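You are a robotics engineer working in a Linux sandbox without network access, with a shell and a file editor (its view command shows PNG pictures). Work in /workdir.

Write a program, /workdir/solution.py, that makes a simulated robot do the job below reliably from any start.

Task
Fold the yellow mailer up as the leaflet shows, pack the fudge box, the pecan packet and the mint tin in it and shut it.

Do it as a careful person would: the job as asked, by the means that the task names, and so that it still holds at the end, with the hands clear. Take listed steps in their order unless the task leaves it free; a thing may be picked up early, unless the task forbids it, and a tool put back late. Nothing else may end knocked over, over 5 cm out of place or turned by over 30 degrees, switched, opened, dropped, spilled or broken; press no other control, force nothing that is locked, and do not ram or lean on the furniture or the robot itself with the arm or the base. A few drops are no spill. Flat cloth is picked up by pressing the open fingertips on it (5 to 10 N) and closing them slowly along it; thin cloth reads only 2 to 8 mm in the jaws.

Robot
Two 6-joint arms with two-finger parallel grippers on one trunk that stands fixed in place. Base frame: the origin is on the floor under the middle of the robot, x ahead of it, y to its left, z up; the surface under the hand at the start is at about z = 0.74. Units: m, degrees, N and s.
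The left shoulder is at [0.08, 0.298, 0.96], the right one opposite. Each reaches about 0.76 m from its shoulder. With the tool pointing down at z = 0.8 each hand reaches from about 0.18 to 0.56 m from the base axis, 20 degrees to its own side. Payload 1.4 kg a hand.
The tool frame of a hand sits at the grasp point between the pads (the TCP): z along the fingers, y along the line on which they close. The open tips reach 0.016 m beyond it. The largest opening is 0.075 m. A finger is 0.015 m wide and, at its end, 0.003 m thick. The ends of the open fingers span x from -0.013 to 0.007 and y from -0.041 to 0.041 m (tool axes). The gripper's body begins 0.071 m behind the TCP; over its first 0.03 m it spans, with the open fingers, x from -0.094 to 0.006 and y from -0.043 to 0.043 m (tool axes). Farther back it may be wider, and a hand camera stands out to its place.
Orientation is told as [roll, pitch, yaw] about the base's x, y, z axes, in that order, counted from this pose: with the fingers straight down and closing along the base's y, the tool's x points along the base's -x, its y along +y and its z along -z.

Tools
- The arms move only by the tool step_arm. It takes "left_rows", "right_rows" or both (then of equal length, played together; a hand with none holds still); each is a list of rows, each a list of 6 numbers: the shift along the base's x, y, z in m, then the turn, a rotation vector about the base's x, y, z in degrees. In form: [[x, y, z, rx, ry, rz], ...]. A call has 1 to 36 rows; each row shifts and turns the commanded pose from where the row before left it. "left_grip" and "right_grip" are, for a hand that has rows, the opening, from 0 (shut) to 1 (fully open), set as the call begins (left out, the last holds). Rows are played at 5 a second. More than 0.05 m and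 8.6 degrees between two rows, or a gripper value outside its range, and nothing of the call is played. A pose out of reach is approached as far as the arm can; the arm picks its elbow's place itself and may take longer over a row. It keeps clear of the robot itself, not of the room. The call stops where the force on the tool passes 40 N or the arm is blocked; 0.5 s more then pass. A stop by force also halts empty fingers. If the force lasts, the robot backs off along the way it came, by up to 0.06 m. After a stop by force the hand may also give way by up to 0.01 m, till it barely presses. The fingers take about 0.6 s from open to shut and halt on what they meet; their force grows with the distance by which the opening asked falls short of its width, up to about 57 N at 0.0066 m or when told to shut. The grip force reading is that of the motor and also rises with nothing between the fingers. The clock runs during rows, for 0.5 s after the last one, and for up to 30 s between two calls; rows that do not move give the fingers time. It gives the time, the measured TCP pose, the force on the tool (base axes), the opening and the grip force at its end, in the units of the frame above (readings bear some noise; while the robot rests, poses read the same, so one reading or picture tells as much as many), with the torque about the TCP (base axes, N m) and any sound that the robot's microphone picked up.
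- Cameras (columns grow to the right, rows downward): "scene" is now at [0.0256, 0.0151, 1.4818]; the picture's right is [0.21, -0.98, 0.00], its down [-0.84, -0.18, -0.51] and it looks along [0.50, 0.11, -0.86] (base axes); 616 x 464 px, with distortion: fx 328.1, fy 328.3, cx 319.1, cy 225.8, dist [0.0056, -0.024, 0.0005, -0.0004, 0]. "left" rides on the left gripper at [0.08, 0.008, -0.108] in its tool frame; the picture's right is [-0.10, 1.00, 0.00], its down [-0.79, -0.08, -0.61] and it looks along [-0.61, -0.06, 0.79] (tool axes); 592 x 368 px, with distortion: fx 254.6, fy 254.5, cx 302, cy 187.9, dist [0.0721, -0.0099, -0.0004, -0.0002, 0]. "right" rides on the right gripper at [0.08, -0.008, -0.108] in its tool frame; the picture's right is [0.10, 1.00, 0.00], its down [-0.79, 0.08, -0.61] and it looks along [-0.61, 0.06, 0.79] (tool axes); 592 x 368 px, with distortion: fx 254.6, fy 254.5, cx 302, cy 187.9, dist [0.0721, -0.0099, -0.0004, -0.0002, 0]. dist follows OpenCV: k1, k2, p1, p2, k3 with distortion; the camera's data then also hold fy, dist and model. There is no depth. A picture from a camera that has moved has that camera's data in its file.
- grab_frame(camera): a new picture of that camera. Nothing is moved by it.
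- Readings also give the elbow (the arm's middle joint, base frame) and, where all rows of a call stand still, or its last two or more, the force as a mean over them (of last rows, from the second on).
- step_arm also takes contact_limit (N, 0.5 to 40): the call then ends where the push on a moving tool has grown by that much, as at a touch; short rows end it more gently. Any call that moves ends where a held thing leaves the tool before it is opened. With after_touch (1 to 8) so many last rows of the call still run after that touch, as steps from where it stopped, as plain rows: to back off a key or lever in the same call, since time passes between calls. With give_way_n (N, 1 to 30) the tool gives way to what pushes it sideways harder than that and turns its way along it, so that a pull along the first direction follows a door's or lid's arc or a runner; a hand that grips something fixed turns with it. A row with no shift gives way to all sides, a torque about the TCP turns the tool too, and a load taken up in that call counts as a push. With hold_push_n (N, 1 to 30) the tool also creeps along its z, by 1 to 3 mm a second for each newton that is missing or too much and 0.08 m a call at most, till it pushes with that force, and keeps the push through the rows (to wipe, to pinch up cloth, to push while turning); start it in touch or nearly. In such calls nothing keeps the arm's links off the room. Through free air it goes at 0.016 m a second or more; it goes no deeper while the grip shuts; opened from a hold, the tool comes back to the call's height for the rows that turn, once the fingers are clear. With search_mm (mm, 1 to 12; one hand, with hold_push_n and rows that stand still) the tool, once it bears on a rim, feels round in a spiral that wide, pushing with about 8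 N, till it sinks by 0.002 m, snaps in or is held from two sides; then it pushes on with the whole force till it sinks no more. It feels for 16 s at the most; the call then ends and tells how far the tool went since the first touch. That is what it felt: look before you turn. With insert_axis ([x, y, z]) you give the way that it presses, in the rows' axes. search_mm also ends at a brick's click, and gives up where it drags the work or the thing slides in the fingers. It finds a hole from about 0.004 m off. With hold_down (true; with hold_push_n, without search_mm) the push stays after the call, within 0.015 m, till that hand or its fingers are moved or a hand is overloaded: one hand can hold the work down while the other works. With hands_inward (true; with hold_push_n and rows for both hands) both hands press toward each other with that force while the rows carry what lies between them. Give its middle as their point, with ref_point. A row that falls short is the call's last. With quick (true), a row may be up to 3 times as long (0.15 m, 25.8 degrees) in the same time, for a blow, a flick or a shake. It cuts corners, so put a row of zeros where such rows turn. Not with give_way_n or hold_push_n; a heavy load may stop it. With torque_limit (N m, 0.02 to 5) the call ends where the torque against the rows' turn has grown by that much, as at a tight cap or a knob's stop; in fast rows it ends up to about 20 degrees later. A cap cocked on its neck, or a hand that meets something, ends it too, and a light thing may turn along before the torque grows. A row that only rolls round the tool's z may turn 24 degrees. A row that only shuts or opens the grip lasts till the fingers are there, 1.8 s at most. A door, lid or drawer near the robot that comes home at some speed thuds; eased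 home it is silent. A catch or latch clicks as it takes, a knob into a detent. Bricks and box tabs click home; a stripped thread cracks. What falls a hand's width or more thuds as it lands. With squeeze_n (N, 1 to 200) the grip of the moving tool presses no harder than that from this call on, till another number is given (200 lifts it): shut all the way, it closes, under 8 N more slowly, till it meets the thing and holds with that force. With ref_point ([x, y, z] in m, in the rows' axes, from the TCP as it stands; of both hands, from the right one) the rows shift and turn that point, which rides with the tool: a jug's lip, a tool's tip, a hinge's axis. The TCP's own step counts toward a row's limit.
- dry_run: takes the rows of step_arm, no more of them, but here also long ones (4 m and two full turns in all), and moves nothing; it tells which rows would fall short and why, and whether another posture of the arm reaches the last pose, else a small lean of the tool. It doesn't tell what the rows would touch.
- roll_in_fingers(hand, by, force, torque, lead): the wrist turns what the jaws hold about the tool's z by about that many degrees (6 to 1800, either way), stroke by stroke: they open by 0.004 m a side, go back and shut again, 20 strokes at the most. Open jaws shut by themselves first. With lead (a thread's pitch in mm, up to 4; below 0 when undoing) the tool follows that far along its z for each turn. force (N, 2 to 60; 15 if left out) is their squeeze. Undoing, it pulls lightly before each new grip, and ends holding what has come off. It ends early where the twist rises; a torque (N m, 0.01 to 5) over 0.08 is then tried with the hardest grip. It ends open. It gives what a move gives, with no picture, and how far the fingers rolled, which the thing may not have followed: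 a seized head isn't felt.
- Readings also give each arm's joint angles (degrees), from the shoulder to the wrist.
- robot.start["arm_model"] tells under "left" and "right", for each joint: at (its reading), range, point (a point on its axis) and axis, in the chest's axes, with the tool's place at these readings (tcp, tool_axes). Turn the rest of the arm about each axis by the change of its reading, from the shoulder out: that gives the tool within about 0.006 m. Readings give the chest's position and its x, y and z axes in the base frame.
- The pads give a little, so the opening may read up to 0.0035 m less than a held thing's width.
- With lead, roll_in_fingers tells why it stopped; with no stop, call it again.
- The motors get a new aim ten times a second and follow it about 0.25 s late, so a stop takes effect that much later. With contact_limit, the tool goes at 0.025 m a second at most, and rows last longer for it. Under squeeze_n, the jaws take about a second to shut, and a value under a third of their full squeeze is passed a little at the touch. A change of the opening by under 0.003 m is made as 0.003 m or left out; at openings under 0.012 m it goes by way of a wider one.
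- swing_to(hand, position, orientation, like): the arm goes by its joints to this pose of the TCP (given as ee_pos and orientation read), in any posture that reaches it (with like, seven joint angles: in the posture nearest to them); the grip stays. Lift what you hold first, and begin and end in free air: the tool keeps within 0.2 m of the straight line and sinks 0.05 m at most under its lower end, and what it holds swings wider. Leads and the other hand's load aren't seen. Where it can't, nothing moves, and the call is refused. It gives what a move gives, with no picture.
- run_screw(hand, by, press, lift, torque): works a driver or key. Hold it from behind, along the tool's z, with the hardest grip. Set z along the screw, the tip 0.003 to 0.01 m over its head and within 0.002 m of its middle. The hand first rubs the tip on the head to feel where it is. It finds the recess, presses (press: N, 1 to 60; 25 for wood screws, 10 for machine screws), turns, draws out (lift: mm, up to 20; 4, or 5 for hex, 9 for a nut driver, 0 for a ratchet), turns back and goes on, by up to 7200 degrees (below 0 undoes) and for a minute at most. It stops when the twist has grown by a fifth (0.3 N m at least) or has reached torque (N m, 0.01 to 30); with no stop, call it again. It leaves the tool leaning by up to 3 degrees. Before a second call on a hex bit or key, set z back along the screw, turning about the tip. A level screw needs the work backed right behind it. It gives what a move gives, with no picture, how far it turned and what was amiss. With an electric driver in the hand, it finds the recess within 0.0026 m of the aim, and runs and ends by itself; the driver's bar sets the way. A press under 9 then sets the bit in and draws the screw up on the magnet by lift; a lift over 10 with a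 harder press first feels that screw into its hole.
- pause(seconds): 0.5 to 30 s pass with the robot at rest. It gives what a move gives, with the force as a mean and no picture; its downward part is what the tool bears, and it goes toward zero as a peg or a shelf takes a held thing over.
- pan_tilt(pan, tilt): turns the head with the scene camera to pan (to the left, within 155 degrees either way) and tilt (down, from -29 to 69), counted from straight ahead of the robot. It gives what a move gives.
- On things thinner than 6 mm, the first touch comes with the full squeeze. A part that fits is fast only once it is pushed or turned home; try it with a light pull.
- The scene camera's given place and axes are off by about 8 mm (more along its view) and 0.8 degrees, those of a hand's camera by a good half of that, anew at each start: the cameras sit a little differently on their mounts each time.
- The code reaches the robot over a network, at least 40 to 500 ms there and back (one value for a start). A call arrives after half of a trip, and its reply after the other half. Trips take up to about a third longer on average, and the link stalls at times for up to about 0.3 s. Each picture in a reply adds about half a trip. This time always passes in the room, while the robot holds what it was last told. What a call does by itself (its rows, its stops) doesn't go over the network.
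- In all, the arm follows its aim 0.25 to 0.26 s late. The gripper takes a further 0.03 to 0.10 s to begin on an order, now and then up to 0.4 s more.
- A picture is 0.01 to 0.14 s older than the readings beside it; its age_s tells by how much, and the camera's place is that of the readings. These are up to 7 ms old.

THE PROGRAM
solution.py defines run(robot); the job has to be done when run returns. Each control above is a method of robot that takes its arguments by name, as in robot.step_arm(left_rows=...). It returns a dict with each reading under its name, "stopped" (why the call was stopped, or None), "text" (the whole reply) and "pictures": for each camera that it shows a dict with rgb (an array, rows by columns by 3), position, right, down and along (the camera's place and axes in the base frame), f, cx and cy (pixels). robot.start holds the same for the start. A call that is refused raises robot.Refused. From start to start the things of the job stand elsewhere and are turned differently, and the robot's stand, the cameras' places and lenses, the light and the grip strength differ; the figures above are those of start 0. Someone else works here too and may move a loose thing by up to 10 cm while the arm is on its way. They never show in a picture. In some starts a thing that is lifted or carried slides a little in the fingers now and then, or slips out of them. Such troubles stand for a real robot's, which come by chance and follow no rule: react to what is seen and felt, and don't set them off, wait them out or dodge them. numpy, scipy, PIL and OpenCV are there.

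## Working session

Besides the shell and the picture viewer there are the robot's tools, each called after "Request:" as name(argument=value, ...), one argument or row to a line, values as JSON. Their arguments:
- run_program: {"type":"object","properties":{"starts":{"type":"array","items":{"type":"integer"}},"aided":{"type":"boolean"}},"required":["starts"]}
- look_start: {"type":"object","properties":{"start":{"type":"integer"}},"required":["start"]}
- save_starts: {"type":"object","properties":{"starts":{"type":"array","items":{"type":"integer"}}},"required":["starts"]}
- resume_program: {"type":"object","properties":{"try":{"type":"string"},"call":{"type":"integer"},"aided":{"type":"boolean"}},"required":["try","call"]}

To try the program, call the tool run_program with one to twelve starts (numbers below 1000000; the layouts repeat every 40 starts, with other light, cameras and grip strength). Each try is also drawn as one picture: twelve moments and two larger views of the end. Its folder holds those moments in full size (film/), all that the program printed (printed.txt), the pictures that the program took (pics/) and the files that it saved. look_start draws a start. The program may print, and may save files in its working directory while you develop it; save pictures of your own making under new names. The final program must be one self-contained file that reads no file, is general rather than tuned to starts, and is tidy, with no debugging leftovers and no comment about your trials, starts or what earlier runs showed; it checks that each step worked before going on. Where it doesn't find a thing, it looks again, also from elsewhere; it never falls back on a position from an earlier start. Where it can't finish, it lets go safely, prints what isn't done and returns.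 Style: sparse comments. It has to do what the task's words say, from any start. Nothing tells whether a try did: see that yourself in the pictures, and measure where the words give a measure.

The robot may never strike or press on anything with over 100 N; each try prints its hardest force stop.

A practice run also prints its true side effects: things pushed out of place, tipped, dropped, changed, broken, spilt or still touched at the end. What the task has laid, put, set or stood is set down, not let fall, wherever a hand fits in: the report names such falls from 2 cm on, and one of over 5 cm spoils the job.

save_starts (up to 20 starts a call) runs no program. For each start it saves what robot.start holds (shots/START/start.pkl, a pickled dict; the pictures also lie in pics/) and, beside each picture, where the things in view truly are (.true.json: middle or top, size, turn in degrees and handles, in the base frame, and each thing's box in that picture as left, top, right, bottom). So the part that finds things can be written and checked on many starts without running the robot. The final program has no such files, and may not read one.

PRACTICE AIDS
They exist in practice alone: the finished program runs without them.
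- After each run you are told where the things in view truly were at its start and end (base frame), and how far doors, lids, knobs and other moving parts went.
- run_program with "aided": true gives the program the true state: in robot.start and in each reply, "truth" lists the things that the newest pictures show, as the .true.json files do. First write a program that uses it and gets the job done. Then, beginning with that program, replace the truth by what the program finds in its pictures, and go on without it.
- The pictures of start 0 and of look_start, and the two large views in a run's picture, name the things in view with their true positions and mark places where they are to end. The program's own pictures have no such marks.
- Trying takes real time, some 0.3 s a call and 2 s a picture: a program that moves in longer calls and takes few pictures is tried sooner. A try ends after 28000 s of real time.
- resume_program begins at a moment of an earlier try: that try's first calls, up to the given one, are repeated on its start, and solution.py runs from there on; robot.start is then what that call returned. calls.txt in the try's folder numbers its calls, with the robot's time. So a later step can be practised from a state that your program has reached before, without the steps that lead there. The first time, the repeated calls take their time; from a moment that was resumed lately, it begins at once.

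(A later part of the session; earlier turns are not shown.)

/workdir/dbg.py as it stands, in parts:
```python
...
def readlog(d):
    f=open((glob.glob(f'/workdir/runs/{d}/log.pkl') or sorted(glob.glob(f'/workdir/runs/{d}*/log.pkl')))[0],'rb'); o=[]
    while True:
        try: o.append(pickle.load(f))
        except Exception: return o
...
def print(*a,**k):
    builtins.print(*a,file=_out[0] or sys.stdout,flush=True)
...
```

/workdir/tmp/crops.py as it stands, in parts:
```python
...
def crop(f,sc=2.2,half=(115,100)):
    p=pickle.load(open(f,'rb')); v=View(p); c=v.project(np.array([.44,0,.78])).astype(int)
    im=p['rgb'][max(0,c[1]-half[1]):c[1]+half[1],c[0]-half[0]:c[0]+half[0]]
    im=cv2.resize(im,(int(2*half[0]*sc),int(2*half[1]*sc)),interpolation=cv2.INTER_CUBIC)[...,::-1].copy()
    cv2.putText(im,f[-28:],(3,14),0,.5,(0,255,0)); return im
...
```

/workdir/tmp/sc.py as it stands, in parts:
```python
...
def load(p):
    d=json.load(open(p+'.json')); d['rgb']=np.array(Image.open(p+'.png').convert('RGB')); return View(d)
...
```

View /workdir/tmp/m.png

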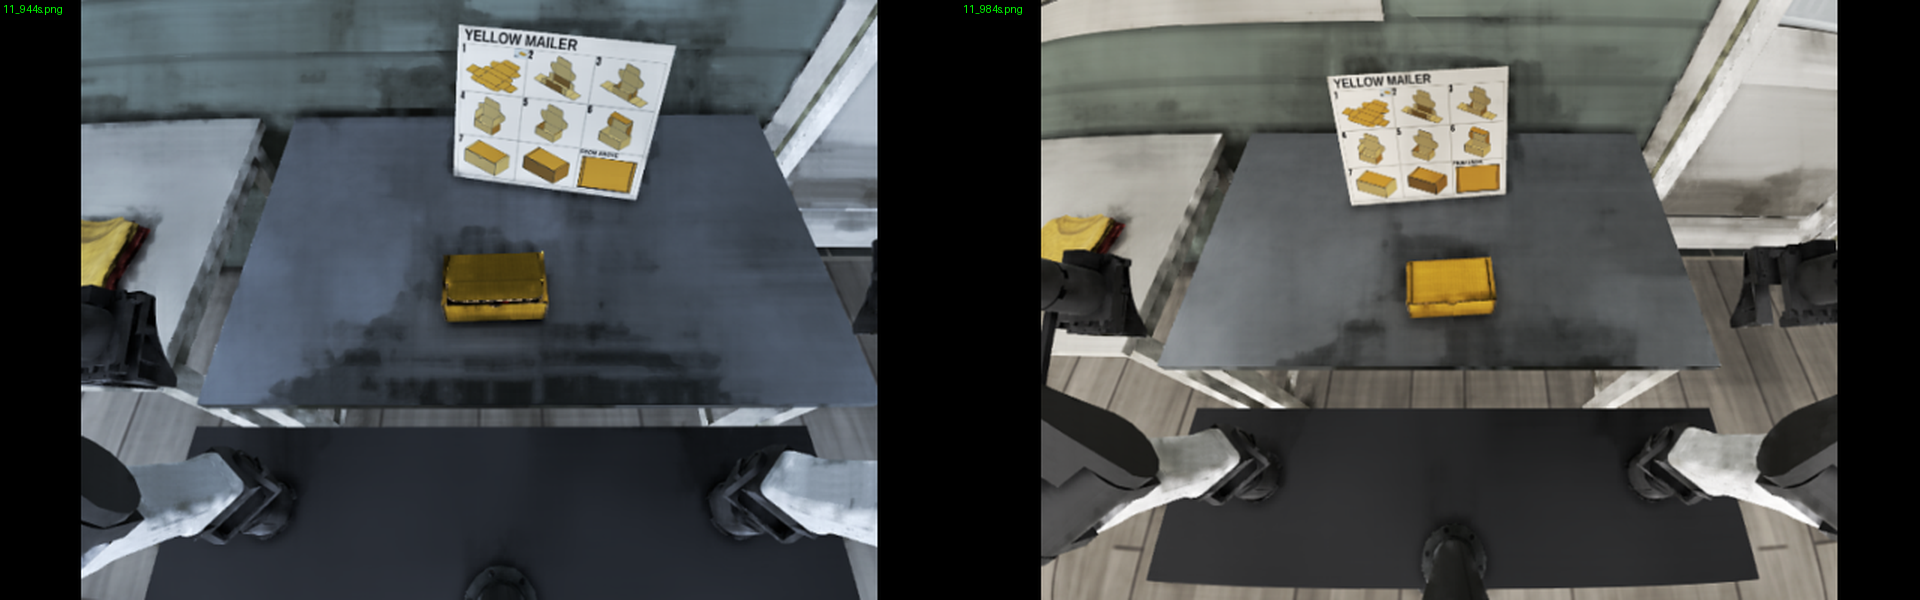

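Request:
run_program(
  starts=[2015,2027,2010],
  aided=true,
)

```text
start 2015: the program ran to its end; ended at 844 s after 436 calls; force stops 0; side effects: care box right front ear is still touched; care box right side is still touched; care box right roll is still touched; care box right inner is still touched; picture: runs/123_start2015/film.png
truly, at the start (base frame, m): yellow mailer middle [0.391, 0.081, 0.741], turned -109.0 degrees; fudge box middle [0.444, 0.404, 0.749], turned -116.0 degrees; yellow mailer inside top [0.395, 0.08, 0.743], turned -109.0 degrees; pecan packet middle [0.596, 0.313, 0.748], turned 91.0 degrees; mint tin middle [0.407, -0.189, 0.748], turned 35.0 degrees; yellow mailer right front ear middle [0.274, 0.001, 0.741], turned to -0.0 degrees (shut 90.0, open 0.0); yellow mailer left front ear middle [0.347, 0.216, 0.741], turned to -0.0 degrees (shut 90.0, open 0.0); yellow mailer right outer wall middle [0.351, -0.038, 0.741], turned to -0.0 degrees (shut 90.0, open 0.0); yellow mailer right wall top middle [0.339, -0.072, 0.741], turned to 0.0 degrees (shut 90.0, open 0.0); yellow mailer right inner wall middle [0.328, -0.106, 0.741], turned to 0.0 degrees (shut 90.0, open 0.0); yellow mailer left outer wall middle [0.431, 0.201, 0.741], turned to -0.0 degrees (shut 90.0, open 0.0); yellow mailer front wall middle [0.309, 0.109, 0.741], turned to 0.0 degrees (shut 90.0, open 0.0); yellow mailer left wall top middle [0.443, 0.235, 0.741], turned to 0.0 degrees (shut 90.0, open 0.0); yellow mailer left inner wall middle [0.454, 0.268, 0.741], turned to 0.0 degrees (shut 90.0, open 0.0); yellow mailer right back ear middle [0.435, -0.054, 0.741], turned to 0.0 degrees (shut 90.0, open 0.0); yellow mailer left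 back ear middle [0.508, 0.162, 0.741], turned to 0.0 degrees (shut 90.0, open 0.0)
truly, at the end (base frame, m): yellow mailer middle [0.411, 0.028, 0.741], turned -87.0 degrees; yellow mailer inside top [0.415, 0.028, 0.743], turned -87.0 degrees; pecan packet middle [0.599, 0.316, 0.748], turned 93.0 degrees; mint tin middle [0.415, -0.365, 0.748], turned 21.0 degrees; yellow mailer right wall top middle [0.415, -0.064, 0.81], turned to 0.3 degrees (shut 90.0, open 0.0); yellow mailer right front ear middle [0.384, -0.063, 0.774], turned to 89.8 degrees (shut 90.0, open 0.0); yellow mailer right outer wall middle [0.415, -0.065, 0.774], turned to 90.4 degrees (shut 90.0, open 0.0); yellow mailer right inner wall middle [0.415, -0.062, 0.845], turned to 2.9 degrees (shut 90.0, open 0.0); yellow mailer right back ear middle [0.448, -0.06, 0.774], turned to 90.7 degrees (shut 90.0, open 0.0); yellow mailer front wall middle [0.356, 0.026, 0.774], turned to 87.7 degrees (shut 90.0, open 0.0); yellow mailer right lid wing middle [0.481, -0.075, 0.858], turned to -3.1 degrees (shut 90.0, open 0.0); yellow mailer back wall middle [0.467, 0.031, 0.774], turned to 85.5 degrees (shut 90.0, open 0.0); yellow mailer lid middle [0.475, 0.031, 0.859], turned to -0.7 degrees (shut 90.0, open 0.0); yellow mailer left inner wall middle [0.402, 0.224, 0.748], turned to 13.0 degrees (shut 90.0, open 0.0); yellow mailer left lid wing middle [0.469, 0.137, 0.859], turned to 0.8 degrees (shut 90.0, open 0.0); yellow mailer left wall top middle [0.403, 0.19, 0.742], turned to -1.2 degrees (shut 90.0, open 0.0)
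truly, parts that move: yellow mailer right front ear turns from 90 (shut) to 0 (open) degrees: -0 at the start, -5 to 143.8 on the way, 89.8 at the end; yellow mailer left front ear turns from 90 (shut) to 0 (open) degrees: -0 at the start, -17.4 to 165.7 on the way, 85 at the end; yellow mailer right outer wall turns from 90 (shut) to 0 (open) degrees: -0 at the start, -1 to 90.4 on the way, 90.4 at the end; yellow mailer right wall top turns from 90 (shut) to 0 (open) degrees: 0 at the start, -3.2 to 5 on the way, 0.3 at the end; yellow mailer right inner wall turns from 90 (shut) to 0 (open) degrees: 0 at the start, 0 to 50.2 on the way, 2.9 at the end; yellow mailer left outer wall turns from 90 (shut) to 0 (open) degrees: -0 at the start, -0.2 to 7.7 on the way, 0.1 at the end; yellow mailer front wall turns from 90 (shut) to 0 (open) degrees: 0 at the start, 0 to 140.1 on the way, 87.7 at the end; yellow mailer left wall top turns from 90 (shut) to 0 (open) degrees: 0 at the start, -5.4 to 2.8 on the way, -1.2 at the end
DIGEST
[360] 702s TROUBLE not locked left | M[0.399, 0.034, 0.741] y-85 t0 F=88 B=89 rfe=90 rbe=90 li=14 ro=90.4 ri=3 rw=-3 
[379] 737s TROUBLE not locked left | M[0.402, 0.034, 0.741] y-86 t0 F=88 B=88 rfe=90 rbe=90 li=14 ro=90.4 ri=3 rw=-3 
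[398] 773s TROUBLE not locked left | M[0.406, 0.031, 0.741] y-86 t0 F=88 B=87 rfe=90 rbe=91 li=13 ro=90.4 ri=3 rw=-3 
[417] 809s TROUBLE not locked left | M[0.408, 0.03, 0.741] y-87 t0 F=88 B=86 rfe=90 rbe=91 li=13 ro=90.4 ri=3 rw=-3 
[436] 844s TROUBLE not locked left | M[0.411, 0.028, 0.741] y-87 t0 F=88 B=86 rfe=90 rbe=91 li=13 ro=90.4 ri=3 rw=-3 
[436] 844s TROUBLE fold_left_side the left side does not lock close_side | M[0.411, 0.028, 0.741] y-87 t0 F=88 B=86 rfe=90 rbe=91 li=13 ro=90.4 ri=3 rw=-3 
[436] FAILED Hopeless('the left side does not lock')
[436] 844s END 10:35:23 10:51:56 | M[0.411, 0.028, 0.741] y-87 t0 F=88 B=86 rfe=90 rbe=91 li=13 ro=90.4 ri=3 rw=-3

start 2027: the program ran to its end; ended at 990 s after 544 calls; force stops 0; side effects: none; picture: runs/123_start2027/film.png
truly, at the start (base frame, m): yellow mailer middle [0.482, -0.096, 0.741], turned 91.0 degrees; fudge box middle [0.387, 0.159, 0.749], turned -87.0 degrees; yellow mailer inside top [0.478, -0.096, 0.743], turned 91.0 degrees; pecan packet middle [0.601, 0.139, 0.748], turned 174.0 degrees; mint tin middle [0.295, -0.337, 0.748], turned -126.0 degrees; yellow mailer left lid wing middle [0.312, -0.205, 0.741], turned to 0.0 degrees (shut 90.0, open 0.0); yellow mailer lid middle [0.311, -0.099, 0.741], turned to -0.0 degrees (shut 90.0, open 0.0); yellow mailer tuck flap middle [0.229, -0.1, 0.741], turned to -0.0 degrees (shut 90.0, open 0.0); yellow mailer left back ear middle [0.399, -0.211, 0.741], turned to 0.0 degrees (shut 90.0, open 0.0); yellow mailer back wall middle [0.395, -0.097, 0.741], turned to -0.0 degrees (shut 90.0, open 0.0); yellow mailer right lid wing middle [0.309, 0.007, 0.741], turned to 0.0 degrees (shut 90.0, open 0.0); yellow mailer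 left outer wall middle [0.484, -0.222, 0.741], turned to -0.0 degrees (shut 90.0, open 0.0); yellow mailer left wall top middle [0.485, -0.258, 0.741], turned to 0.0 degrees (shut 90.0, open 0.0); yellow mailer right back ear middle [0.395, 0.017, 0.741], turned to 0.0 degrees (shut 90.0, open 0.0); yellow mailer left inner wall middle [0.486, -0.293, 0.741], turned to 0.0 degrees (shut 90.0, open 0.0); yellow mailer right outer wall middle [0.48, 0.03, 0.741], turned to -0.0 degrees (shut 90.0, open 0.0)
truly, at the end (base frame, m): yellow mailer middle [0.438, 0.011, 0.741], turned -87.0 degrees; pecan packet middle [0.445, 0.009, 0.769], turned -177.0 degrees; mint tin middle [0.446, 0.013, 0.786], turned -177.0 degrees; yellow mailer left wall top middle [0.434, 0.101, 0.806], turned to 92.1 degrees (shut 90.0, open 0.0); yellow mailer left lid wing middle [0.43, 0.093, 0.811], turned to 88.4 degrees (shut 90.0, open 0.0); yellow mailer left outer wall middle [0.434, 0.104, 0.774], turned to 89.6 degrees (shut 90.0, open 0.0); yellow mailer left inner wall middle [0.434, 0.097, 0.774], turned to 87.2 degrees (shut 90.0, open 0.0)
truly, parts that move: yellow mailer left lid wing turns from 90 (shut) to 0 (open) degrees: 0 at the start, 0 to 97.7 on the way, 88.4 at the end; yellow mailer lid turns from 90 (shut) to 0 (open) degrees: -0 at the start, -2.1 to 87.3 on the way, 59.8 at the end; yellow mailer tuck flap turns from 90 (shut) to 0 (open) degrees: -0 at the start, -0 to 0.8 on the way, 0.8 at the end; yellow mailer left back ear turns from 90 (shut) to 0 (open) degrees: 0 at the start, -6.4 to 143 on the way, 89.5 at the end; yellow mailer back wall turns from 90 (shut) to 0 (open) degrees: -0 at the start, -0.5 to 140.3 on the way, 91.2 at the end;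 yellow mailer right lid wing turns from 90 (shut) to 0 (open) degrees: 0 at the start, -0.1 to 94 on the way, 88.4 at the end; yellow mailer left outer wall turns from 90 (shut) to 0 (open) degrees: -0 at the start, -2 to 90.5 on the way, 89.6 at the end; yellow mailer left wall top turns from 90 (shut) to 0 (open) degrees: 0 at the start, -2.5 to 99.2 on the way, 92.1 at the end
DIGEST
[47] 83s TROUBLE clear_table the fudge box is not in the fingers park>pick>check_load | M[0.482, -0.096, 0.741] y91 t0 
[83] 143s TROUBLE clear_table the pecan packet does not come down park | M[0.482, -0.096, 0.741] y91 t0 
[539] 980s TROUBLE shut stopped in row 22 (left hand): the arm was blocked; the commanded pose is now the measured one brace>hover>play | M[0.438, 0.011, 0.741] y-87 t0 F
[544] FAILED Trouble('stopped in row 19 (left hand): the arm was blocked; the commanded pose is now the measured one')
[544] 990s END 10:35:23 10:51:59 | M[0.438, 0.011, 0.741] y-87 t0 lo=89.6 lt=92.1 lw=88

start 2010: the program ran to its end; ended at 1005 s after 568 calls; force stops 0; side effects: none; picture: runs/123_start2010/film.png
truly, at the start (base frame, m): yellow mailer middle [0.457, 0.037, 0.741], turned -83.0 degrees; fudge box middle [0.641, 0.367, 0.749], turned -85.0 degrees; yellow mailer inside top [0.461, 0.038, 0.743], turned -83.0 degrees; pecan packet middle [0.54, 0.277, 0.748], turned 72.0 degrees; mint tin middle [0.457, -0.327, 0.748], turned -22.0 degrees; yellow mailer right front ear middle [0.386, -0.086, 0.741], turned to -0.0 degrees (shut 90.0, open 0.0); yellow mailer front wall middle [0.371, 0.027, 0.741], turned to 0.0 degrees (shut 90.0, open 0.0); yellow mailer right outer wall middle [0.472, -0.088, 0.741], turned to -0.0 degrees (shut 90.0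, open 0.0); yellow mailer left front ear middle [0.359, 0.14, 0.741], turned to -0.0 degrees (shut 90.0, open 0.0); yellow mailer right wall top middle [0.476, -0.123, 0.741], turned to 0.0 degrees (shut 90.0, open 0.0); yellow mailer right inner wall middle [0.48, -0.158, 0.741], turned to 0.0 degrees (shut 90.0, open 0.0); yellow mailer left outer wall middle [0.442, 0.163, 0.741], turned to -0.0 degrees (shut 90.0, open 0.0); yellow mailer right back ear middle [0.555, -0.065, 0.741], turned to 0.0 degrees (shut 90.0, open 0.0); yellow mailer back wall middle [0.543, 0.048, 0.741], turned to -0.0 degrees (shut 90.0, open 0.0); yellow mailer left wall top middle [0.438, 0.198, 0.741], turned to 0.0 degrees (shut 90.0, open 0.0); yellow mailer left inner wall middle [0.434, 0.233, 0.741], turned to 0.0 degrees (shut 90.0, open 0.0)
truly, at the end (base frame, m): yellow mailer middle [0.448, 0.006, 0.741], turned -83.0 degrees; pecan packet middle [0.451, 0.004, 0.769], turned -173.0 degrees
truly, parts that move: yellow mailer right front ear turns from 90 (shut) to 0 (open) degrees: -0 at the start, -5.8 to 146.5 on the way, 89.5 at the end; yellow mailer front wall turns from 90 (shut) to 0 (open) degrees: 0 at the start, -0.5 to 140.7 on the way, 89.3 at the end; yellow mailer right outer wall turns from 90 (shut) to 0 (open) degrees: -0 at the start, -2.2 to 90.4 on the way, 89.6 at the end; yellow mailer left front ear turns from 90 (shut) to 0 (open) degrees: -0 at the start, -14.9 to 148.4 on the way, 75.7 at the end; yellow mailer right wall top turns from 90 (shut) to 0 (open) degrees: 0 at the start, -4.8 to 99.2 on the way, 92.7 at the end; yellow mailer right inner wall turns from 90 (shut) to 0 (open) degrees: 0 at the start, -0.8 to 111.2 on the way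, 86.7 at the end; yellow mailer left outer wall turns from 90 (shut) to 0 (open) degrees: -0 at the start, -0.7 to 90.5 on the way, 89.6 at the end; yellow mailer right back ear turns from 90 (shut) to 0 (open) degrees: 0 at the start, -5.6 to 144.8 on the way, 89.5 at the end
DIGEST
[568] 1005s END 10:35:23 10:52:52 | M[0.448, 0.006, 0.741] y-83 t0
```

```bash
cd /workdir; echo 2027; awk -F'[][<>]' '$2>=533' runs/123_start2027/dbg.txt | cut -c1-260 | head -20; python3 - <<'E'
from dbg import *
L=readlog('123_start2027')
for e in L:
    if e['n']>=536 and e['name'] in('step_arm','swing_to'):
        r=e['d']['reply']; a=e['d']['arm']['left']
        print(e['n'],r['time'],np.round(r['left_ee_pos'],3),r['left_joint angles'],np.degrees(a.q).round(0),r['left_force'],len(e['args'].get('left_rows',[])))
print(np.degrees(a.real.low),np.degrees(a.real.high))
E
echo 2015; grep -n "STEP\|TROUBLE" runs/123_start2015/dbg.txt | cut -c1-200 | head -14
```

```text
2027
[535] down l[-22 -67 74] e[2 -4 1] F[0 1 4] w0.0/45  | M[0.438, 0.011, 0.742] y-87 t0 F=89 B=91 lo=89.6 lt=92.1 li=87.2 ro=89.6 rt=91.7 ri=87.6 L=87 lw=89 rw=89 
[538] see q0.89 err(0.9,-0.3,-0.4) moved 3/1 lw~88 rw~88 | M[0.438, 0.011, 0.741] y-87 t0 
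[538] wings  | M[0.438, 0.011, 0.741] y-87 t0 
[538] 974s STEP shut
  <539>  stopped in row 22 (left hand): the arm was blocked; the commanded pose is now the measured one
[539] 980s TROUBLE shut stopped in row 22 (left hand): the arm was blocked; the commanded pose is now the measured one brace>hover>play
  <544>  stopped in row 19 (left hand): the arm was blocked; the commanded pose is now the measured one
[544] 990s END 10:35:23 10:51:59
536 969.9 [0.441 0.174 0.939] [11.3, 28.9, 0.0, 78.0, 70.4, 59.3, -73.5] [ 11.  28.  78.  71.  59. -75.] [0.2, -0.1, -1.0] 13
537 973.5 [0.223 0.446 1.014] [-42.2, -12.8, 0.0, 107.1, 75.6, 80.1, -39.2] [-42. -12. 107.  75.  80. -39.] [0.9, 0.7, 1.0] 15
539 979.7 [ 0.542 -0.004  0.839] [26.6, 75.0, 0.0, 19.0, 69.1, 59.0, -54.0] [ 26.  78.  13.  71.  59. -54.] [1.4, -1.0, -0.6] 22
540 980.7 [ 0.542 -0.004  0.839] [26.6, 75.0, 0.0, 18.9, 69.2, 59.0, -54.0] [ 27.  76.  17.  70.  59. -54.] [1.0, -0.8, -0.2] 2
541 982.4 [ 0.542 -0.004  0.838] [26.7, 74.8, 0.0, 19.6, 68.7, 59.0, -54.0] [ 27.  76.  17.  70.  59. -54.] [1.0, -0.3, -0.6] 4
542 983.4 [0.54  0.018 0.845] [24.8, 71.9, 0.0, 23.4, 70.7, 58.8, -55.7] [ 25.  70.  23.  71.  58. -56.] [1.4, -0.6, -0.5] 2
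543 984.7 [0.543 0.017 0.909] [24.6, 66.3, 0.0, 20.7, 73.4, 58.6, -53.7] [ 25.  71.  13.  79.  59. -54.] [0.0, -0.5, -0.6] 3
544 989.6 [0.226 0.448 1.007] [-42.0, -12.9, 0.0, 108.8, 73.3, 80.2, -38.7] [-42. -12. 107.  75.  80. -39.] [-0.6, -0.5, -1.4] 19
[-148.  -88.    2.  -88.    2. -118.] [173. 118. 175.  88. 178. 118.]
2015
1:[1] 1s STEP survey
3:[36] 63s STEP clear_table
16:[54] 90s STEP raise_wall front
59:[156] 304s STEP raise_wall back
76:[191] 383s STEP fold_ears left
110:[270] 540s STEP fold_ears right
136:[318] 629s STEP fold_left_side
157:[360] 702s TROUBLE not locked left
170:[379] 737s TROUBLE not locked left
183:[398] 773s TROUBLE not locked left
196:[417] 809s TROUBLE not locked left
209:[436] 844s TROUBLE not locked left
210:[436] 844s TROUBLE fold_left_side the left side does not lock close_side
```

```bash
cd /workdir; grep -n "STEP" runs/123_start2010/dbg.txt | cut -c1-60 | head -9;  awk '/STEP fold_ears left/,/STEP fold_ears right/' runs/123_start2010/dbg.txt | sed 's/M\[[^]]*\]//' | tail -16| cut -c1-170; awk '/STEP fold_left_side/,/STEP fold_right_side/' runs/123_start2010/dbg.txt | sed 's/M\[[^]]*\]//' | cut -c1-190
```

```text
1:[1] 1s STEP survey
3:[36] 60s STEP clear_table
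24:[70] 112s STEP raise_wall front
50:[125] 231s STEP raise_wall back
72:[171] 330s STEP fold_ears left
96:[215] 410s STEP fold_ears right
124:[270] 509s STEP fold_left_side
154:[323] 595s STEP fold_right_side
184:[371] 677s STEP centre
[193] spanned l[-214 -28 102] e[-1 -3 1] F[0 2 0] w75.0/0  |  y-89 t0 F=77 B=64 rfe=-1 lbe=-3 rbe=-1 lt=-1 li=20 
[194] see q0.97 err(1.0,-2.2,-0.3) moved 0/0 lbe~3 B~64 |  y-89 t0 F=77 B=64 rfe=-1 lbe=-3 rbe=-1 lt=-1 li=20 
[197] behind l[-124 80 12] e[0 -1 -1] F[0 1 0] w0.0/0  |  y-89 t0 F=77 B=64 rfe=-1 lbe=1 rbe=-1 lt=-1 li=20 lw=1 
[198] 90 l[-99 25 25] e[5 6 6] F[-2 2 -1] w0.0/0  |  y-89 t0 F=77 B=64 rfe=-1 lbe=89 rbe=-1 lt=-1 li=20 lw=1 
[199] swept l[-63 38 25] e[0 4 0] F[0 -2 2] w0.0/0  |  y-89 t0 F=77 B=58 rfe=-1 lbe=143 lt=-1 li=20 lw=1 
[200] out l[-162 22 90] e[2 -4 0] F[0 0 0] w0.0/0  |  y-89 t0 F=77 B=59 rfe=-1 lbe=73 rbe=-1 lt=-1 li=20 lw=1 
[201] see q0.97 err(0.7,-1.9,-0.3) moved 1/0 lbe~71 B~59 |  y-89 t0 F=77 B=59 lbe=73 rbe=-1 lt=-1 li=20 lw=1 
[204] behind l[-125 -82 13] e[1 5 0] F[0 -1 1] w0.0/0  |  y-89 t0 F=77 B=58 lbe=73 rbe=-1 lt=-1 li=20 
[205] 90 l[-97 -23 24] e[3 -1 0] F[-1 -2 1] w0.0/0  |  y-90 t0 F=77 B=58 lfe=91 lbe=73 rbe=-1 lt=-1 li=18 lw=1 
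[206] swept l[-64 -33 23] e[2 -4 -2] F[-1 1 0] w0.0/0  |  y-90 t0 F=77 B=58 lfe=148 lbe=73 rbe=-1 lt=-1 li=18 
[207] out l[-161 -15 90] e[1 -3 0] F[1 1 -1] w0.0/0  |  y-90 t0 F=77 B=59 lfe=76 lbe=73 rbe=-1 lt=-1 li=18 lw=1 
[208] see q0.97 err(0.3,-1.6,0.2) moved 2/-1 lfe~76 B~60 |  y-90 t0 F=77 B=59 lfe=76 lbe=73 rbe=-1 lt=-1 li=18 lw=1 
[211] low l[-234 -19 9] e[-3 7 1] F[-1 0 2] w0.0/0  |  y-90 t0 F=77 B=58 lfe=76 lbe=73 rbe=-1 lt=-1 li=18 
[212] under l[-217 -15 9] e[1 3 1] F[-1 1 0] w0.0/0  |  y-90 t0 F=77 B=58 lfe=76 lbe=73 rbe=-1 lt=1 li=22 
[213] stood l[-87 -17 97] e[-3 -5 -5] F[-2 -2 2] w0.0/0  |  y-90 t0 F=77 B=58 lfe=87 lbe=84 rbe=-1 lo=80.8 lt=11 li=49 lw=1 
[215] 410s STEP fold_ears right
[270] 509s STEP fold_left_side
[271] see q0.97 err(1.2,-1.2,-0.1) moved 1/0 B~59 |  y-87 t0 F=76 B=59 rfe=75 lbe=73 rbe=74 lo=38 lt=1 li=25 ro=43 rt=1 ri=20 
[274] stood r[97 -21 54] e[-5 -1 -3] F[2 -3 4] w44.9/1  |  y-87 t0 F=76 B=59 rfe=84 lbe=73 rbe=78 lo=38 lt=1 li=25 ro=71.1 rt=3 ri=23 
[275] front l[-62 -55 47] e[3 -3 1] F[-1 -1 5] w2.5/58 r[98 -21 54] e[-6 -1 -3] F[2 -4 3] w44.9/1  |  y-87 t0 F=88 B=59 rfe=87 lbe=73 rbe=78 lo=31 lt=1 li=25 ro=70.1 rt=3 ri=24 
[276] pinched r[94 -18 58] e[-2 -4 -7] F[4 -3 6] w4.9/58  |  y-87 t0 F=88 B=59 rfe=90 lbe=73 rbe=90 lo=31 lt=1 li=25 ro=90.4 rt=2 ri=4 
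[281] see q0.95 err(0.0,-0.0,-0.3) moved 2/-0 B~60 |  y-87 t0 F=88 B=59 lbe=73 rbe=90 lo=31 lt=1 li=25 ro=90.4 rt=2 ri=3 
[285] pinched l[-99 47 45] e[2 1 2] F[-1 -1 3] w2.3/25  |  y-87 t0 F=88 B=59 lbe=77 rbe=90 lo=31 lt=1 li=25 ro=90.4 rt=2 ri=3 lw=1 
[286] upright l[-93 24 36] e[2 1 2] F[1 3 1] w2.3/25  |  y-87 t0 F=88 B=89 lbe=87 rbe=90 lo=31 lt=1 li=25 ro=90.4 rt=2 ri=3 lw=1 
[292] see q0.97 err(1.2,0.2,0.4) moved 1/1 B~90 |  y-87 t0 F=88 B=89 lbe=82 rbe=91 lt=1 li=25 ro=90.4 rt=2 ri=3 lw=1 
[295] stood l[-91 -19 93] e[1 -3 -1] F[-2 -1 0] w0.0/21  |  y-87 t0 F=88 B=89 lbe=90 rbe=91 lo=89.8 lt=4 li=28 ro=90.4 rt=2 ri=3 lw=1 
[297] bent l[-80 -22 79] e[3 0 -1] F[-5 -1 6] w0.0/20  |  y-87 t0 F=88 B=89 lbe=90 rbe=91 lo=90.4 lt=45 li=46 ro=90.4 rt=2 ri=3 lw=1 
[298] follow [2 0 1] l[-77 -22 70] e[2 0 1] F[-1 0 5] w0.0/20  |  y-87 t0 F=88 B=89 lbe=90 rbe=91 lo=90.3 lt=78.6 li=42 ro=90.4 rt=2 ri=3 lw=1 
[299] follow [-2  2  3] l[-74 -24 62] e[-1 2 4] F[2 0 4] w0.0/19  |  y-87 t0 F=88 B=89 lbe=89 rbe=91 lo=86.5 lt=82.9 li=47 ro=90.4 rt=2 ri=3 lw=1 
[303] stood l[-70 -20 74] e[2 -2 0] F[-1 -2 1] w64.0/0  |  y-87 t0 F=88 B=88 lbe=89 rbe=91 lo=89.3 lt=54 li=30 ro=90.4 rt=2 ri=3 lw=1 
[304] down l[-76 -20 57] e[-4 -2 -3] F[-2 -1 2] w43.9/0  |  y-87 t0 F=88 B=88 lbe=90 rbe=91 lo=89.9 lt=78.4 li=41 ro=90.4 rt=2 ri=3 lw=1 
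[305] narrow l[-89 -18 56] e[1 -4 -3] F[1 2 2] w20.5/4  |  y-87 t0 F=88 B=88 lbe=90 rbe=91 lo=90.4 lt=95.2 li=53 ro=90.4 rt=2 ri=3 lw=1 
[306] half l[-86 -16 46] e[-2 -2 -6] F[-1 -2 5] w25.9/2  |  y-87 t0 F=88 B=88 lbe=90 rbe=91 lo=90.1 lt=99.0 li=52 ro=90.4 rt=2 ri=3 lw=1 
[307] low l[-87 -11 33] e[0 -1 -14] F[-4 -6 11] w26.7/6  |  y-87 t0 F=88 B=88 lbe=90 rbe=91 lo=90.4 lt=98.7 li=60.8 ro=90.4 rt=2 ri=3 lw=1 
[308] squeezed l[-90 -10 34] e[3 -2 -15] F[-8 -7 15] w17.8/25  |  y-87 t0 F=88 B=88 lbe=93 rbe=91 lo=90.5 lt=73.5 li=97.0 ro=90.4 rt=2 ri=2 lw=1 
[309] squeezed l[-93 -10 34] e[6 -2 -15] F[-7 -5 13] w11.3/38  |  y-88 t0 F=88 B=88 lbe=90 rbe=91 lo=90.4 lt=69.1 li=110.9 ro=90.4 rt=2 ri=2 lw=1 
[310] eased l[-91 -8 31] e[2 -6 -4] F[1 1 1] w15.0/4  |  y-88 t0 F=88 B=88 lbe=90 rbe=91 lo=90.4 lt=69.9 li=104.1 ro=90.4 rt=1 ri=2 lw=1 
[311] gripped l[-92 -8 31] e[3 -6 -4] F[-1 2 2] w11.8/5  |  y-88 t0 F=88 B=88 lbe=90 rbe=91 lo=90.4 lt=68.7 li=108.9 ro=90.4 rt=1 ri=2 lw=1 
  <312> heard: click, click
[312] dragged l[-94 -10 19] e[5 -5 -4] F[-3 0 18] w10.3/12  |  y-87 t0 F=88 B=88 lbe=90 rbe=91 lo=90.4 lt=81.1 li=99.2 ro=90.4 rt=1 ri=2 lw=1 
[315] off l[-89 -21 89] e[-1 -1 -1] F[0 0 -2] w22.9/0  |  y-87 t0 F=88 B=88 lbe=90 rbe=91 lo=89.6 lt=81.0 li=98.3 ro=90.4 rt=1 ri=3 lw=1 
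[317] follow [2 1 2] l[-89 -23 76] e[2 1 2] F[0 -1 0] w0.0/44  |  y-87 t0 F=88 B=88 lbe=90 rbe=91 lo=89.6 lt=81.0 li=98.3 ro=90.4 rt=1 ri=3 lw=1 
[318] follow [ 1  0 -3] l[-88 -22 75] e[3 1 -2] F[-1 0 5] w0.0/44  |  y-87 t0 F=88 B=88 lbe=90 rbe=91 lo=89.7 lt=81.0 li=98.3 ro=90.4 rt=1 ri=3 lw=1 
[319] felt l[-88 -22 74] e[2 1 -13] F[-2 -3 12] w0.0/45  |  y-87 t0 F=88 B=88 lbe=90 rbe=91 lo=90.4 lt=82.9 li=97.5 ro=90.4 rt=1 ri=3 lw=1 
[320] seated l[-90 -25 70] e[4 3 -9] F[-3 -3 26] w0.0/44  |  y-87 t0 F=88 B=88 lbe=90 rbe=91 lo=90.4 lt=94.1 li=86.2 ro=90.4 rt=1 ri=3 lw=1 
[323] see q0.97 err(1.3,-0.1,0.3) moved 3/-0 B~89 lo~87 |  y-87 t0 F=88 B=88 rbe=91 lo=89.6 lt=93.1 ro=90.4 rt=1 ri=3 lw=1 
[323] 595s STEP fold_right_side
```

```bash
cd /workdir; P=runs/123_start2010/pics; ls $P | grep png | awk -F_ '$1>=240 && $1<=430' | tr '\n' ' '; python3 - <<'E'
import pickle,glob
from PIL import Image
ims=[]
for n in (208,271,281,292,323,378):
    f=glob.glob(f'runs/123_start2010/p{n}_scene.pkl') or sorted(glob.glob('runs/123_start2010/p3[78]*_scene.pkl'))
    p=pickle.load(open(f[0],'rb')); ims.append(Image.fromarray(p['rgb']).crop((225,180,335,280)).resize((605,550),Image.BICUBIC))
M=Image.new('RGB',(1815,1100))
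for i,im in enumerate(ims): M.paste(im,(605*(i%3),550*(i//3)))
M.save('tmp/m.png')
E
echo; awk '/STEP fold_ears left/,/STEP fold_ears right/' runs/123_start2015/dbg.txt | sed 's/M\[[^]]*\]//' | tail -26| cut -c1-170; awk '/STEP fold_left_side/,/not locked/' runs/123_start2015/dbg.txt | sed 's/M\[[^]]*\]//' | cut -c1-190
```

```text
249_scene.png 251_scene.png 257_scene.png 280_scene.png 287_scene.png 294_scene.png 301_scene.png 311_scene.png 322_scene.png 354_scene.png 364_scene.png 402_scene.png 410_scene.png 411_scene.png 412_scene.png 419_scene.png 423_left.png 
[219] caught l[-201 -29 6] e[5 2 -5] F[-2 -2 15] w68.4/7  |  y-89 t0 F=78 B=63 lfe=1 rfe=-1 lbe=-1 rbe=12 
[220] rolled l[-182 -34 20] e[-4 7 6] F[1 -1 11] w49.6/0  |  y-89 t0 F=78 B=63 lfe=1 rfe=-1 lbe=-1 rbe=12 lt=1 li=3 
[226] caught l[-206 -29 6] e[11 2 -7] F[-1 -1 15] w56.8/6  |  y-89 t0 F=78 B=63 lfe=1 rfe=-1 rbe=12 lt=-1 li=1 
[227] rolled l[-191 -35 21] e[9 8 1] F[-2 0 10] w51.6/0  |  y-89 t0 F=78 B=63 lfe=1 rfe=-1 rbe=12 lt=-2 li=2 
[233] caught l[-209 -28 6] e[13 1 -8] F[-2 -1 16] w52.0/5  |  y-89 t0 F=78 B=63 lfe=1 rfe=-1 rbe=12 lt=-1 li=1 
[234] rolled l[-195 -34 21] e[15 7 -1] F[-3 -1 11] w50.0/0  |  y-89 t0 F=78 B=63 lfe=1 rfe=-1 rbe=12 lt=-1 li=1 
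[240] caught l[-203 -29 5] e[5 2 -5] F[-1 -1 14] w70.4/5  |  y-89 t0 F=78 B=63 lfe=1 rfe=-1 rbe=12 li=2 
[241] rolled l[-193 -35 25] e[3 8 1] F[-1 -2 12] w62.0/5  |  y-89 t0 F=78 B=63 lfe=1 rfe=-1 rbe=12 lt=3 li=43 
[244] caught l[-207 -29 5] e[8 2 -5] F[-4 0 14] w62.0/12  |  y-89 t0 F=78 B=63 lfe=1 rfe=-1 rbe=12 lt=-3 li=10 
[245] rolled l[-192 -37 25] e[6 10 -2] F[-2 -3 13] w61.6/10  |  y-89 t0 F=78 B=63 lfe=1 rfe=-1 rbe=12 li=51 
[248] spanned l[-216 -33 95] e[-3 -4 2] F[0 0 0] w74.8/0  |  y-89 t0 F=78 B=63 lfe=1 rfe=-1 rbe=12 lt=-1 li=21 
[249] see q0.95 err(-0.9,-2.0,-0.7) moved 1/-1 rbe~14 B~59 |  y-89 t0 F=78 B=63 lfe=1 rfe=-1 rbe=12 lt=-1 li=21 
[252] behind l[-128 82 12] e[4 -2 -1] F[-1 2 0] w0.0/0  |  y-89 t0 F=78 B=63 rfe=-1 lbe=6 rbe=12 lt=-1 li=21 lw=1 
[253] 90 l[-99 29 27] e[5 4 5] F[-1 2 -2] w0.0/0  |  y-89 t0 F=78 B=66 lfe=1 rfe=-1 lbe=98 lt=-1 li=21 lw=1 
[254] swept l[-65 42 24] e[2 3 2] F[-1 -3 0] w0.0/0  |  y-89 t0 F=77 B=60 lfe=1 rfe=-1 lbe=144 lt=-1 L=-1 lw=1 
[255] out l[-160 21 90] e[0 -3 0] F[0 -1 -2] w0.0/0  |  y-89 t0 F=77 B=60 lfe=1 rfe=-1 lbe=73 rbe=12 lt=-1 li=21 lw=1 
[256] see q0.96 err(-1.0,-0.8,-0.3) moved 2/0 rbe~14 B~59 lbe~73 |  y-89 t0 F=77 B=60 lfe=1 rfe=-1 lbe=73 rbe=12 lt=-1 li=21 lw=1 
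[259] behind l[-125 -82 10] e[1 5 2] F[0 1 0] w0.0/0  |  y-89 t0 F=77 B=60 rfe=-1 lbe=73 rbe=12 lt=-1 li=21 
[260] 90 l[-102 -27 21] e[8 3 3] F[-4 -2 2] w0.0/0  |  y-91 t0 F=77 B=59 lfe=78 rfe=-1 lbe=73 rbe=12 lt=-2 li=18 
[261] swept l[-64 -31 21] e[2 -6 0] F[0 2 0] w0.0/0  |  y-91 t0 F=77 B=60 lfe=166 rfe=-1 lbe=73 rbe=12 lt=-1 li=18 
[262] out l[-158 -16 89] e[-2 -2 1] F[0 0 -1] w0.0/0  |  y-91 t0 F=77 B=59 lfe=85 rfe=-1 lbe=73 rbe=12 lt=-1 li=18 
[263] see q0.96 err(-0.8,-0.5,-0.4) moved 11/-2 rbe~14 lfe~76 B~59 |  y-91 t0 F=77 B=59 lfe=85 rfe=-1 lbe=73 rbe=12 lt=-1 li=18 
[266] low l[-247 -15 8] e[10 3 2] F[-5 -3 4] w0.0/1  |  y-92 t0 F=76 B=60 lfe=85 rfe=-1 rbe=12 lt=-5 li=5 
[267] under l[-236 -3 9] e[20 -9 1] F[-10 -2 4] w0.0/2  |  y-94 t0 F=76 B=59 lfe=85 rfe=-1 rbe=12 lt=-5 li=5 
[268] stood l[-92 -22 91] e[2 0 1] F[-1 -1 0] w0.0/0  |  y-92 t0 F=76 B=59 lfe=85 rfe=-1 lbe=73 rbe=12 lt=-2 li=14 
[270] 540s STEP fold_ears right
[318] 629s STEP fold_left_side
[319] see q0.97 err(-0.2,-2.2,-0.0) moved 1/-0 B~53 |  y-86 t0 F=76 B=53 lfe=85 rfe=73 lbe=73 lt=-1 li=14 ro=42 rt=1 ri=23 
[322] stood r[97 -21 54] e[-5 -1 -3] F[2 -3 4] w45.2/1  |  y-86 t0 F=76 B=53 lfe=85 rfe=83 lbe=73 rbe=76 lt=-1 ro=70.4 rt=3 ri=26 
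[323] front l[-64 -57 46] e[7 -1 2] F[-3 -1 7] w2.4/52 r[99 -21 53] e[-7 -1 -2] F[2 -3 3] w45.2/0  |  y-86 t0 F=88 B=53 lfe=85 rfe=87 lbe=73 rbe=76 lt=-1 ro=69.1 rt=4 ri=28 
[324] pinched r[95 -18 59] e[-3 -4 -8] F[3 -4 6] w4.8/52  |  y-86 t0 F=88 B=53 lfe=85 rfe=90 lbe=73 rbe=90 lt=-1 ro=90.4 rt=2 ri=4 
[329] see q0.95 err(0.8,-1.3,-0.0) moved 2/0 B~52 |  y-86 t0 F=88 B=53 lfe=85 rfe=90 lbe=73 rbe=90 lt=-1 ro=90.4 rt=2 ri=3 
[333] pinched l[-98 53 48] e[1 1 0] F[-1 -1 4] w2.4/22  |  y-86 t0 F=88 B=54 lfe=85 rfe=90 lbe=77 rbe=90 lt=-1 ro=90.4 rt=2 ri=3 
[334] upright l[-93 23 35] e[2 2 3] F[-1 5 0] w2.4/22  |  y-84 t0 F=88 B=90 lfe=85 rfe=90 lbe=87 rbe=90 lt=-1 ro=90.4 rt=2 ri=3 rw=-3 
[340] see q0.96 err(-1.0,-1.3,-0.5) moved 7/2 B~89 |  y-84 t0 F=88 B=90 lfe=85 rfe=90 rbe=90 ro=90.4 rt=1 ri=3 rw=-3 
[343] stood l[-86 -19 91] e[-4 -3 1] F[-1 -1 -1] w0.0/40  |  y-85 t0 F=88 B=89 lfe=85 rfe=90 lbe=73 rbe=90 ro=90.4 ri=3 rw=-3 
[345] bent l[-68 -26 71] e[-9 4 7] F[-2 -1 0] w0.0/40  |  y-85 t0 F=88 B=89 lfe=85 rfe=90 lbe=73 rbe=90 ro=90.4 ri=3 rw=-3 
[346] follow [ 2 12 16] l[-77 -34 55] e[2 12 16] F[0 0 1] w0.0/40  |  y-85 t0 F=88 B=89 lfe=85 rfe=90 lbe=73 rbe=90 ro=90.4 ri=3 rw=-3 
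[347] follow [9 9 7] l[-84 -31 57] e[10 17 18] F[-1 -2 0] w0.0/40  |  y-85 t0 F=88 B=89 lfe=85 rfe=90 lbe=73 rbe=90 ro=90.4 ri=3 rw=-3 
[351] stood l[-69 -22 72] e[1 0 2] F[-1 -2 0] w64.0/0  |  y-85 t0 F=88 B=89 lfe=86 rfe=90 lbe=73 rbe=90 ro=90.4 ri=3 rw=-3 
[352] down l[-80 -23 53] e[0 1 1] F[-1 -1 0] w44.0/0  |  y-85 t0 F=88 B=89 lfe=85 rfe=90 lbe=73 rbe=90 ro=90.4 ri=3 rw=-3 
[353] narrow l[-88 -25 51] e[0 3 2] F[1 1 0] w20.0/0  |  y-85 t0 F=88 B=89 lfe=85 rfe=90 lbe=73 rbe=90 lt=-1 ro=90.4 ri=3 rw=-3 
[354] half l[-87 -20 39] e[-1 1 1] F[-1 -1 0] w26.0/0  |  y-85 t0 F=88 B=89 lfe=85 rfe=90 lbe=73 rbe=90 lt=-1 ro=90.4 ri=3 rw=-3 
[355] low l[-87 -13 17] e[0 1 2] F[-1 -1 0] w26.0/0  |  y-85 t0 F=88 B=89 lfe=85 rfe=90 lbe=73 rbe=90 lt=-1 ro=90.4 ri=3 rw=-3 
[356] squeezed l[-92 -11 18] e[5 -1 1] F[-7 -4 5] w6.0/31  |  y-85 t0 F=88 B=89 lfe=89 rfe=90 lbe=73 rbe=90 lt=-1 ro=90.4 ri=3 rw=-3 
[358] off l[-89 -22 91] e[-1 0 -3] F[-1 0 -1] w23.2/0  |  y-85 t0 F=88 B=89 lfe=85 rfe=90 lbe=73 rbe=90 ro=90.4 ri=3 rw=-3 
[360] see q0.85 err(-1.3,-0.9,0.4) moved 2/-0 B~88 lo~2 |  y-85 t0 F=88 B=89 rfe=90 rbe=90 li=14 ro=90.4 ri=3 rw=-3 
[360] 702s TROUBLE not locked left
```

View /workdir/tmp/m.png

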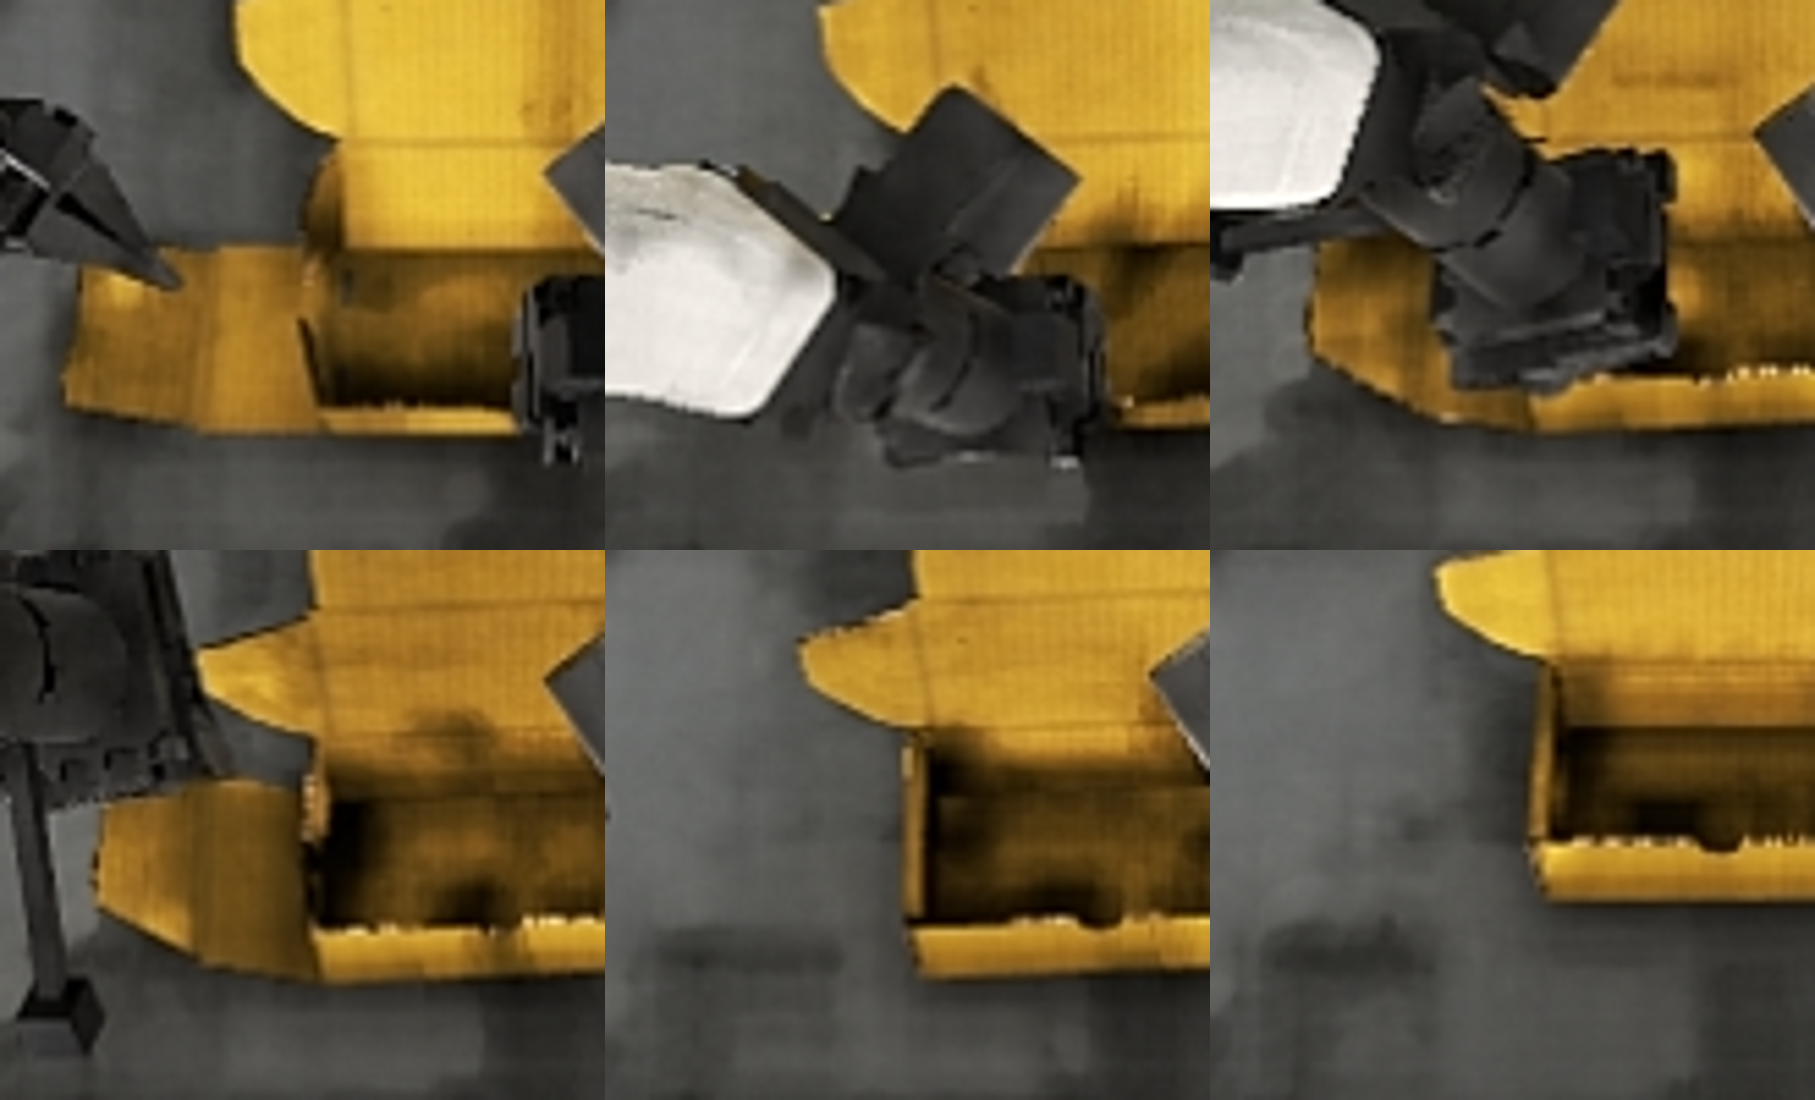

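```bash
cd /workdir; python3 - <<'E'
from dbg import *
L=readlog('123_start2010'); last={}
seq=[]
for e in L:
    for t in e['d']['reply'].get('truth',[]):
        if 'mailer ' in t['name'] and 'inside' not in t['name']:
            v=[t[k] for k in t if k in('angle','turned_to','opening','at','q')]
            last[t['name']]=(e['n'],t)
            if 'left front ear' in t['name']: seq.append((e['n'],t))
print(seq[-1][1])
for k,(n,t) in last.items(): print(k,n,{a:b for a,b in t.items() if isinstance(b,(float,int))})
E
grep -n "def tsum" -A14 dev.py
```

```text
{'name': 'yellow mailer left front ear', 'centre': [0.361, 0.101, 0.778], 'handles': [[0.379, 0.105, 0.78]], 'moves': 'turns', 'axis': [0.3, 0.0, -0.96], 'pivot': [0.339, 0.095, 0.773], 'now': 75.7, 'shut_open': [90.0, 0.0]}
yellow mailer right front ear 567 {'now': 89.5}
yellow mailer front wall 567 {'now': 89.3}
yellow mailer right outer wall 567 {'now': 89.6}
yellow mailer left front ear 221 {'now': 75.7}
yellow mailer right wall top 567 {'now': 92.7}
yellow mailer right inner wall 567 {'now': 86.7}
yellow mailer left outer wall 567 {'now': 89.6}
yellow mailer right back ear 567 {'now': 89.5}
yellow mailer back wall 567 {'now': 91.0}
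yellow mailer left wall top 567 {'now': 92.2}
yellow mailer left inner wall 567 {'now': 87.1}
yellow mailer left back ear 496 {'now': 89.5}
yellow mailer left lid wing 567 {'now': 89.1}
yellow mailer lid 567 {'now': 91.5}
yellow mailer right lid wing 567 {'now': 89.1}
yellow mailer tuck flap 567 {'now': 88.1}
13:def tsum(r):
14-    s=''
15-    T={t['name']:t for t in r.get('truth',[])}
16-    m=T.get('yellow mailer')
17-    if m: s+=f"M{m['centre']} y{m['yaw']:.0f} t{m['tilt']} "
18-    if m:
19-        c=np.array(m['centre']); Rm=rot(Z,m['yaw'])
20-        for side,sg in (('left',-1),('right',1)):
21-            for w,e in (('back',1),('front',-1)):
22-                t=T.get(f'yellow mailer {side} {w} ear')
23-                if t and f'yellow mailer {w} wall' not in T:
24-                    a=Rm.T@t['axis']*-sg*e; T[f'yellow mailer {w} wall']=dict(now=np.degrees(np.arctan2(a[2],e*a[1])))
25-            t=T.get(f'yellow mailer {side} inner wall'); o=T.get(f'yellow mailer {side} outer wall')
26-            if t and o and f'yellow mailer {side} wall top' not in T:
27-                d=Rm.T@(np.array(t['centre'])-t['pivot']); T[f'yellow mailer {side} wall top']=dict(now=(np.degrees(np.arctan2(d[2],sg*d[0]))-t['now']-o['now']+90)%360-90)
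```

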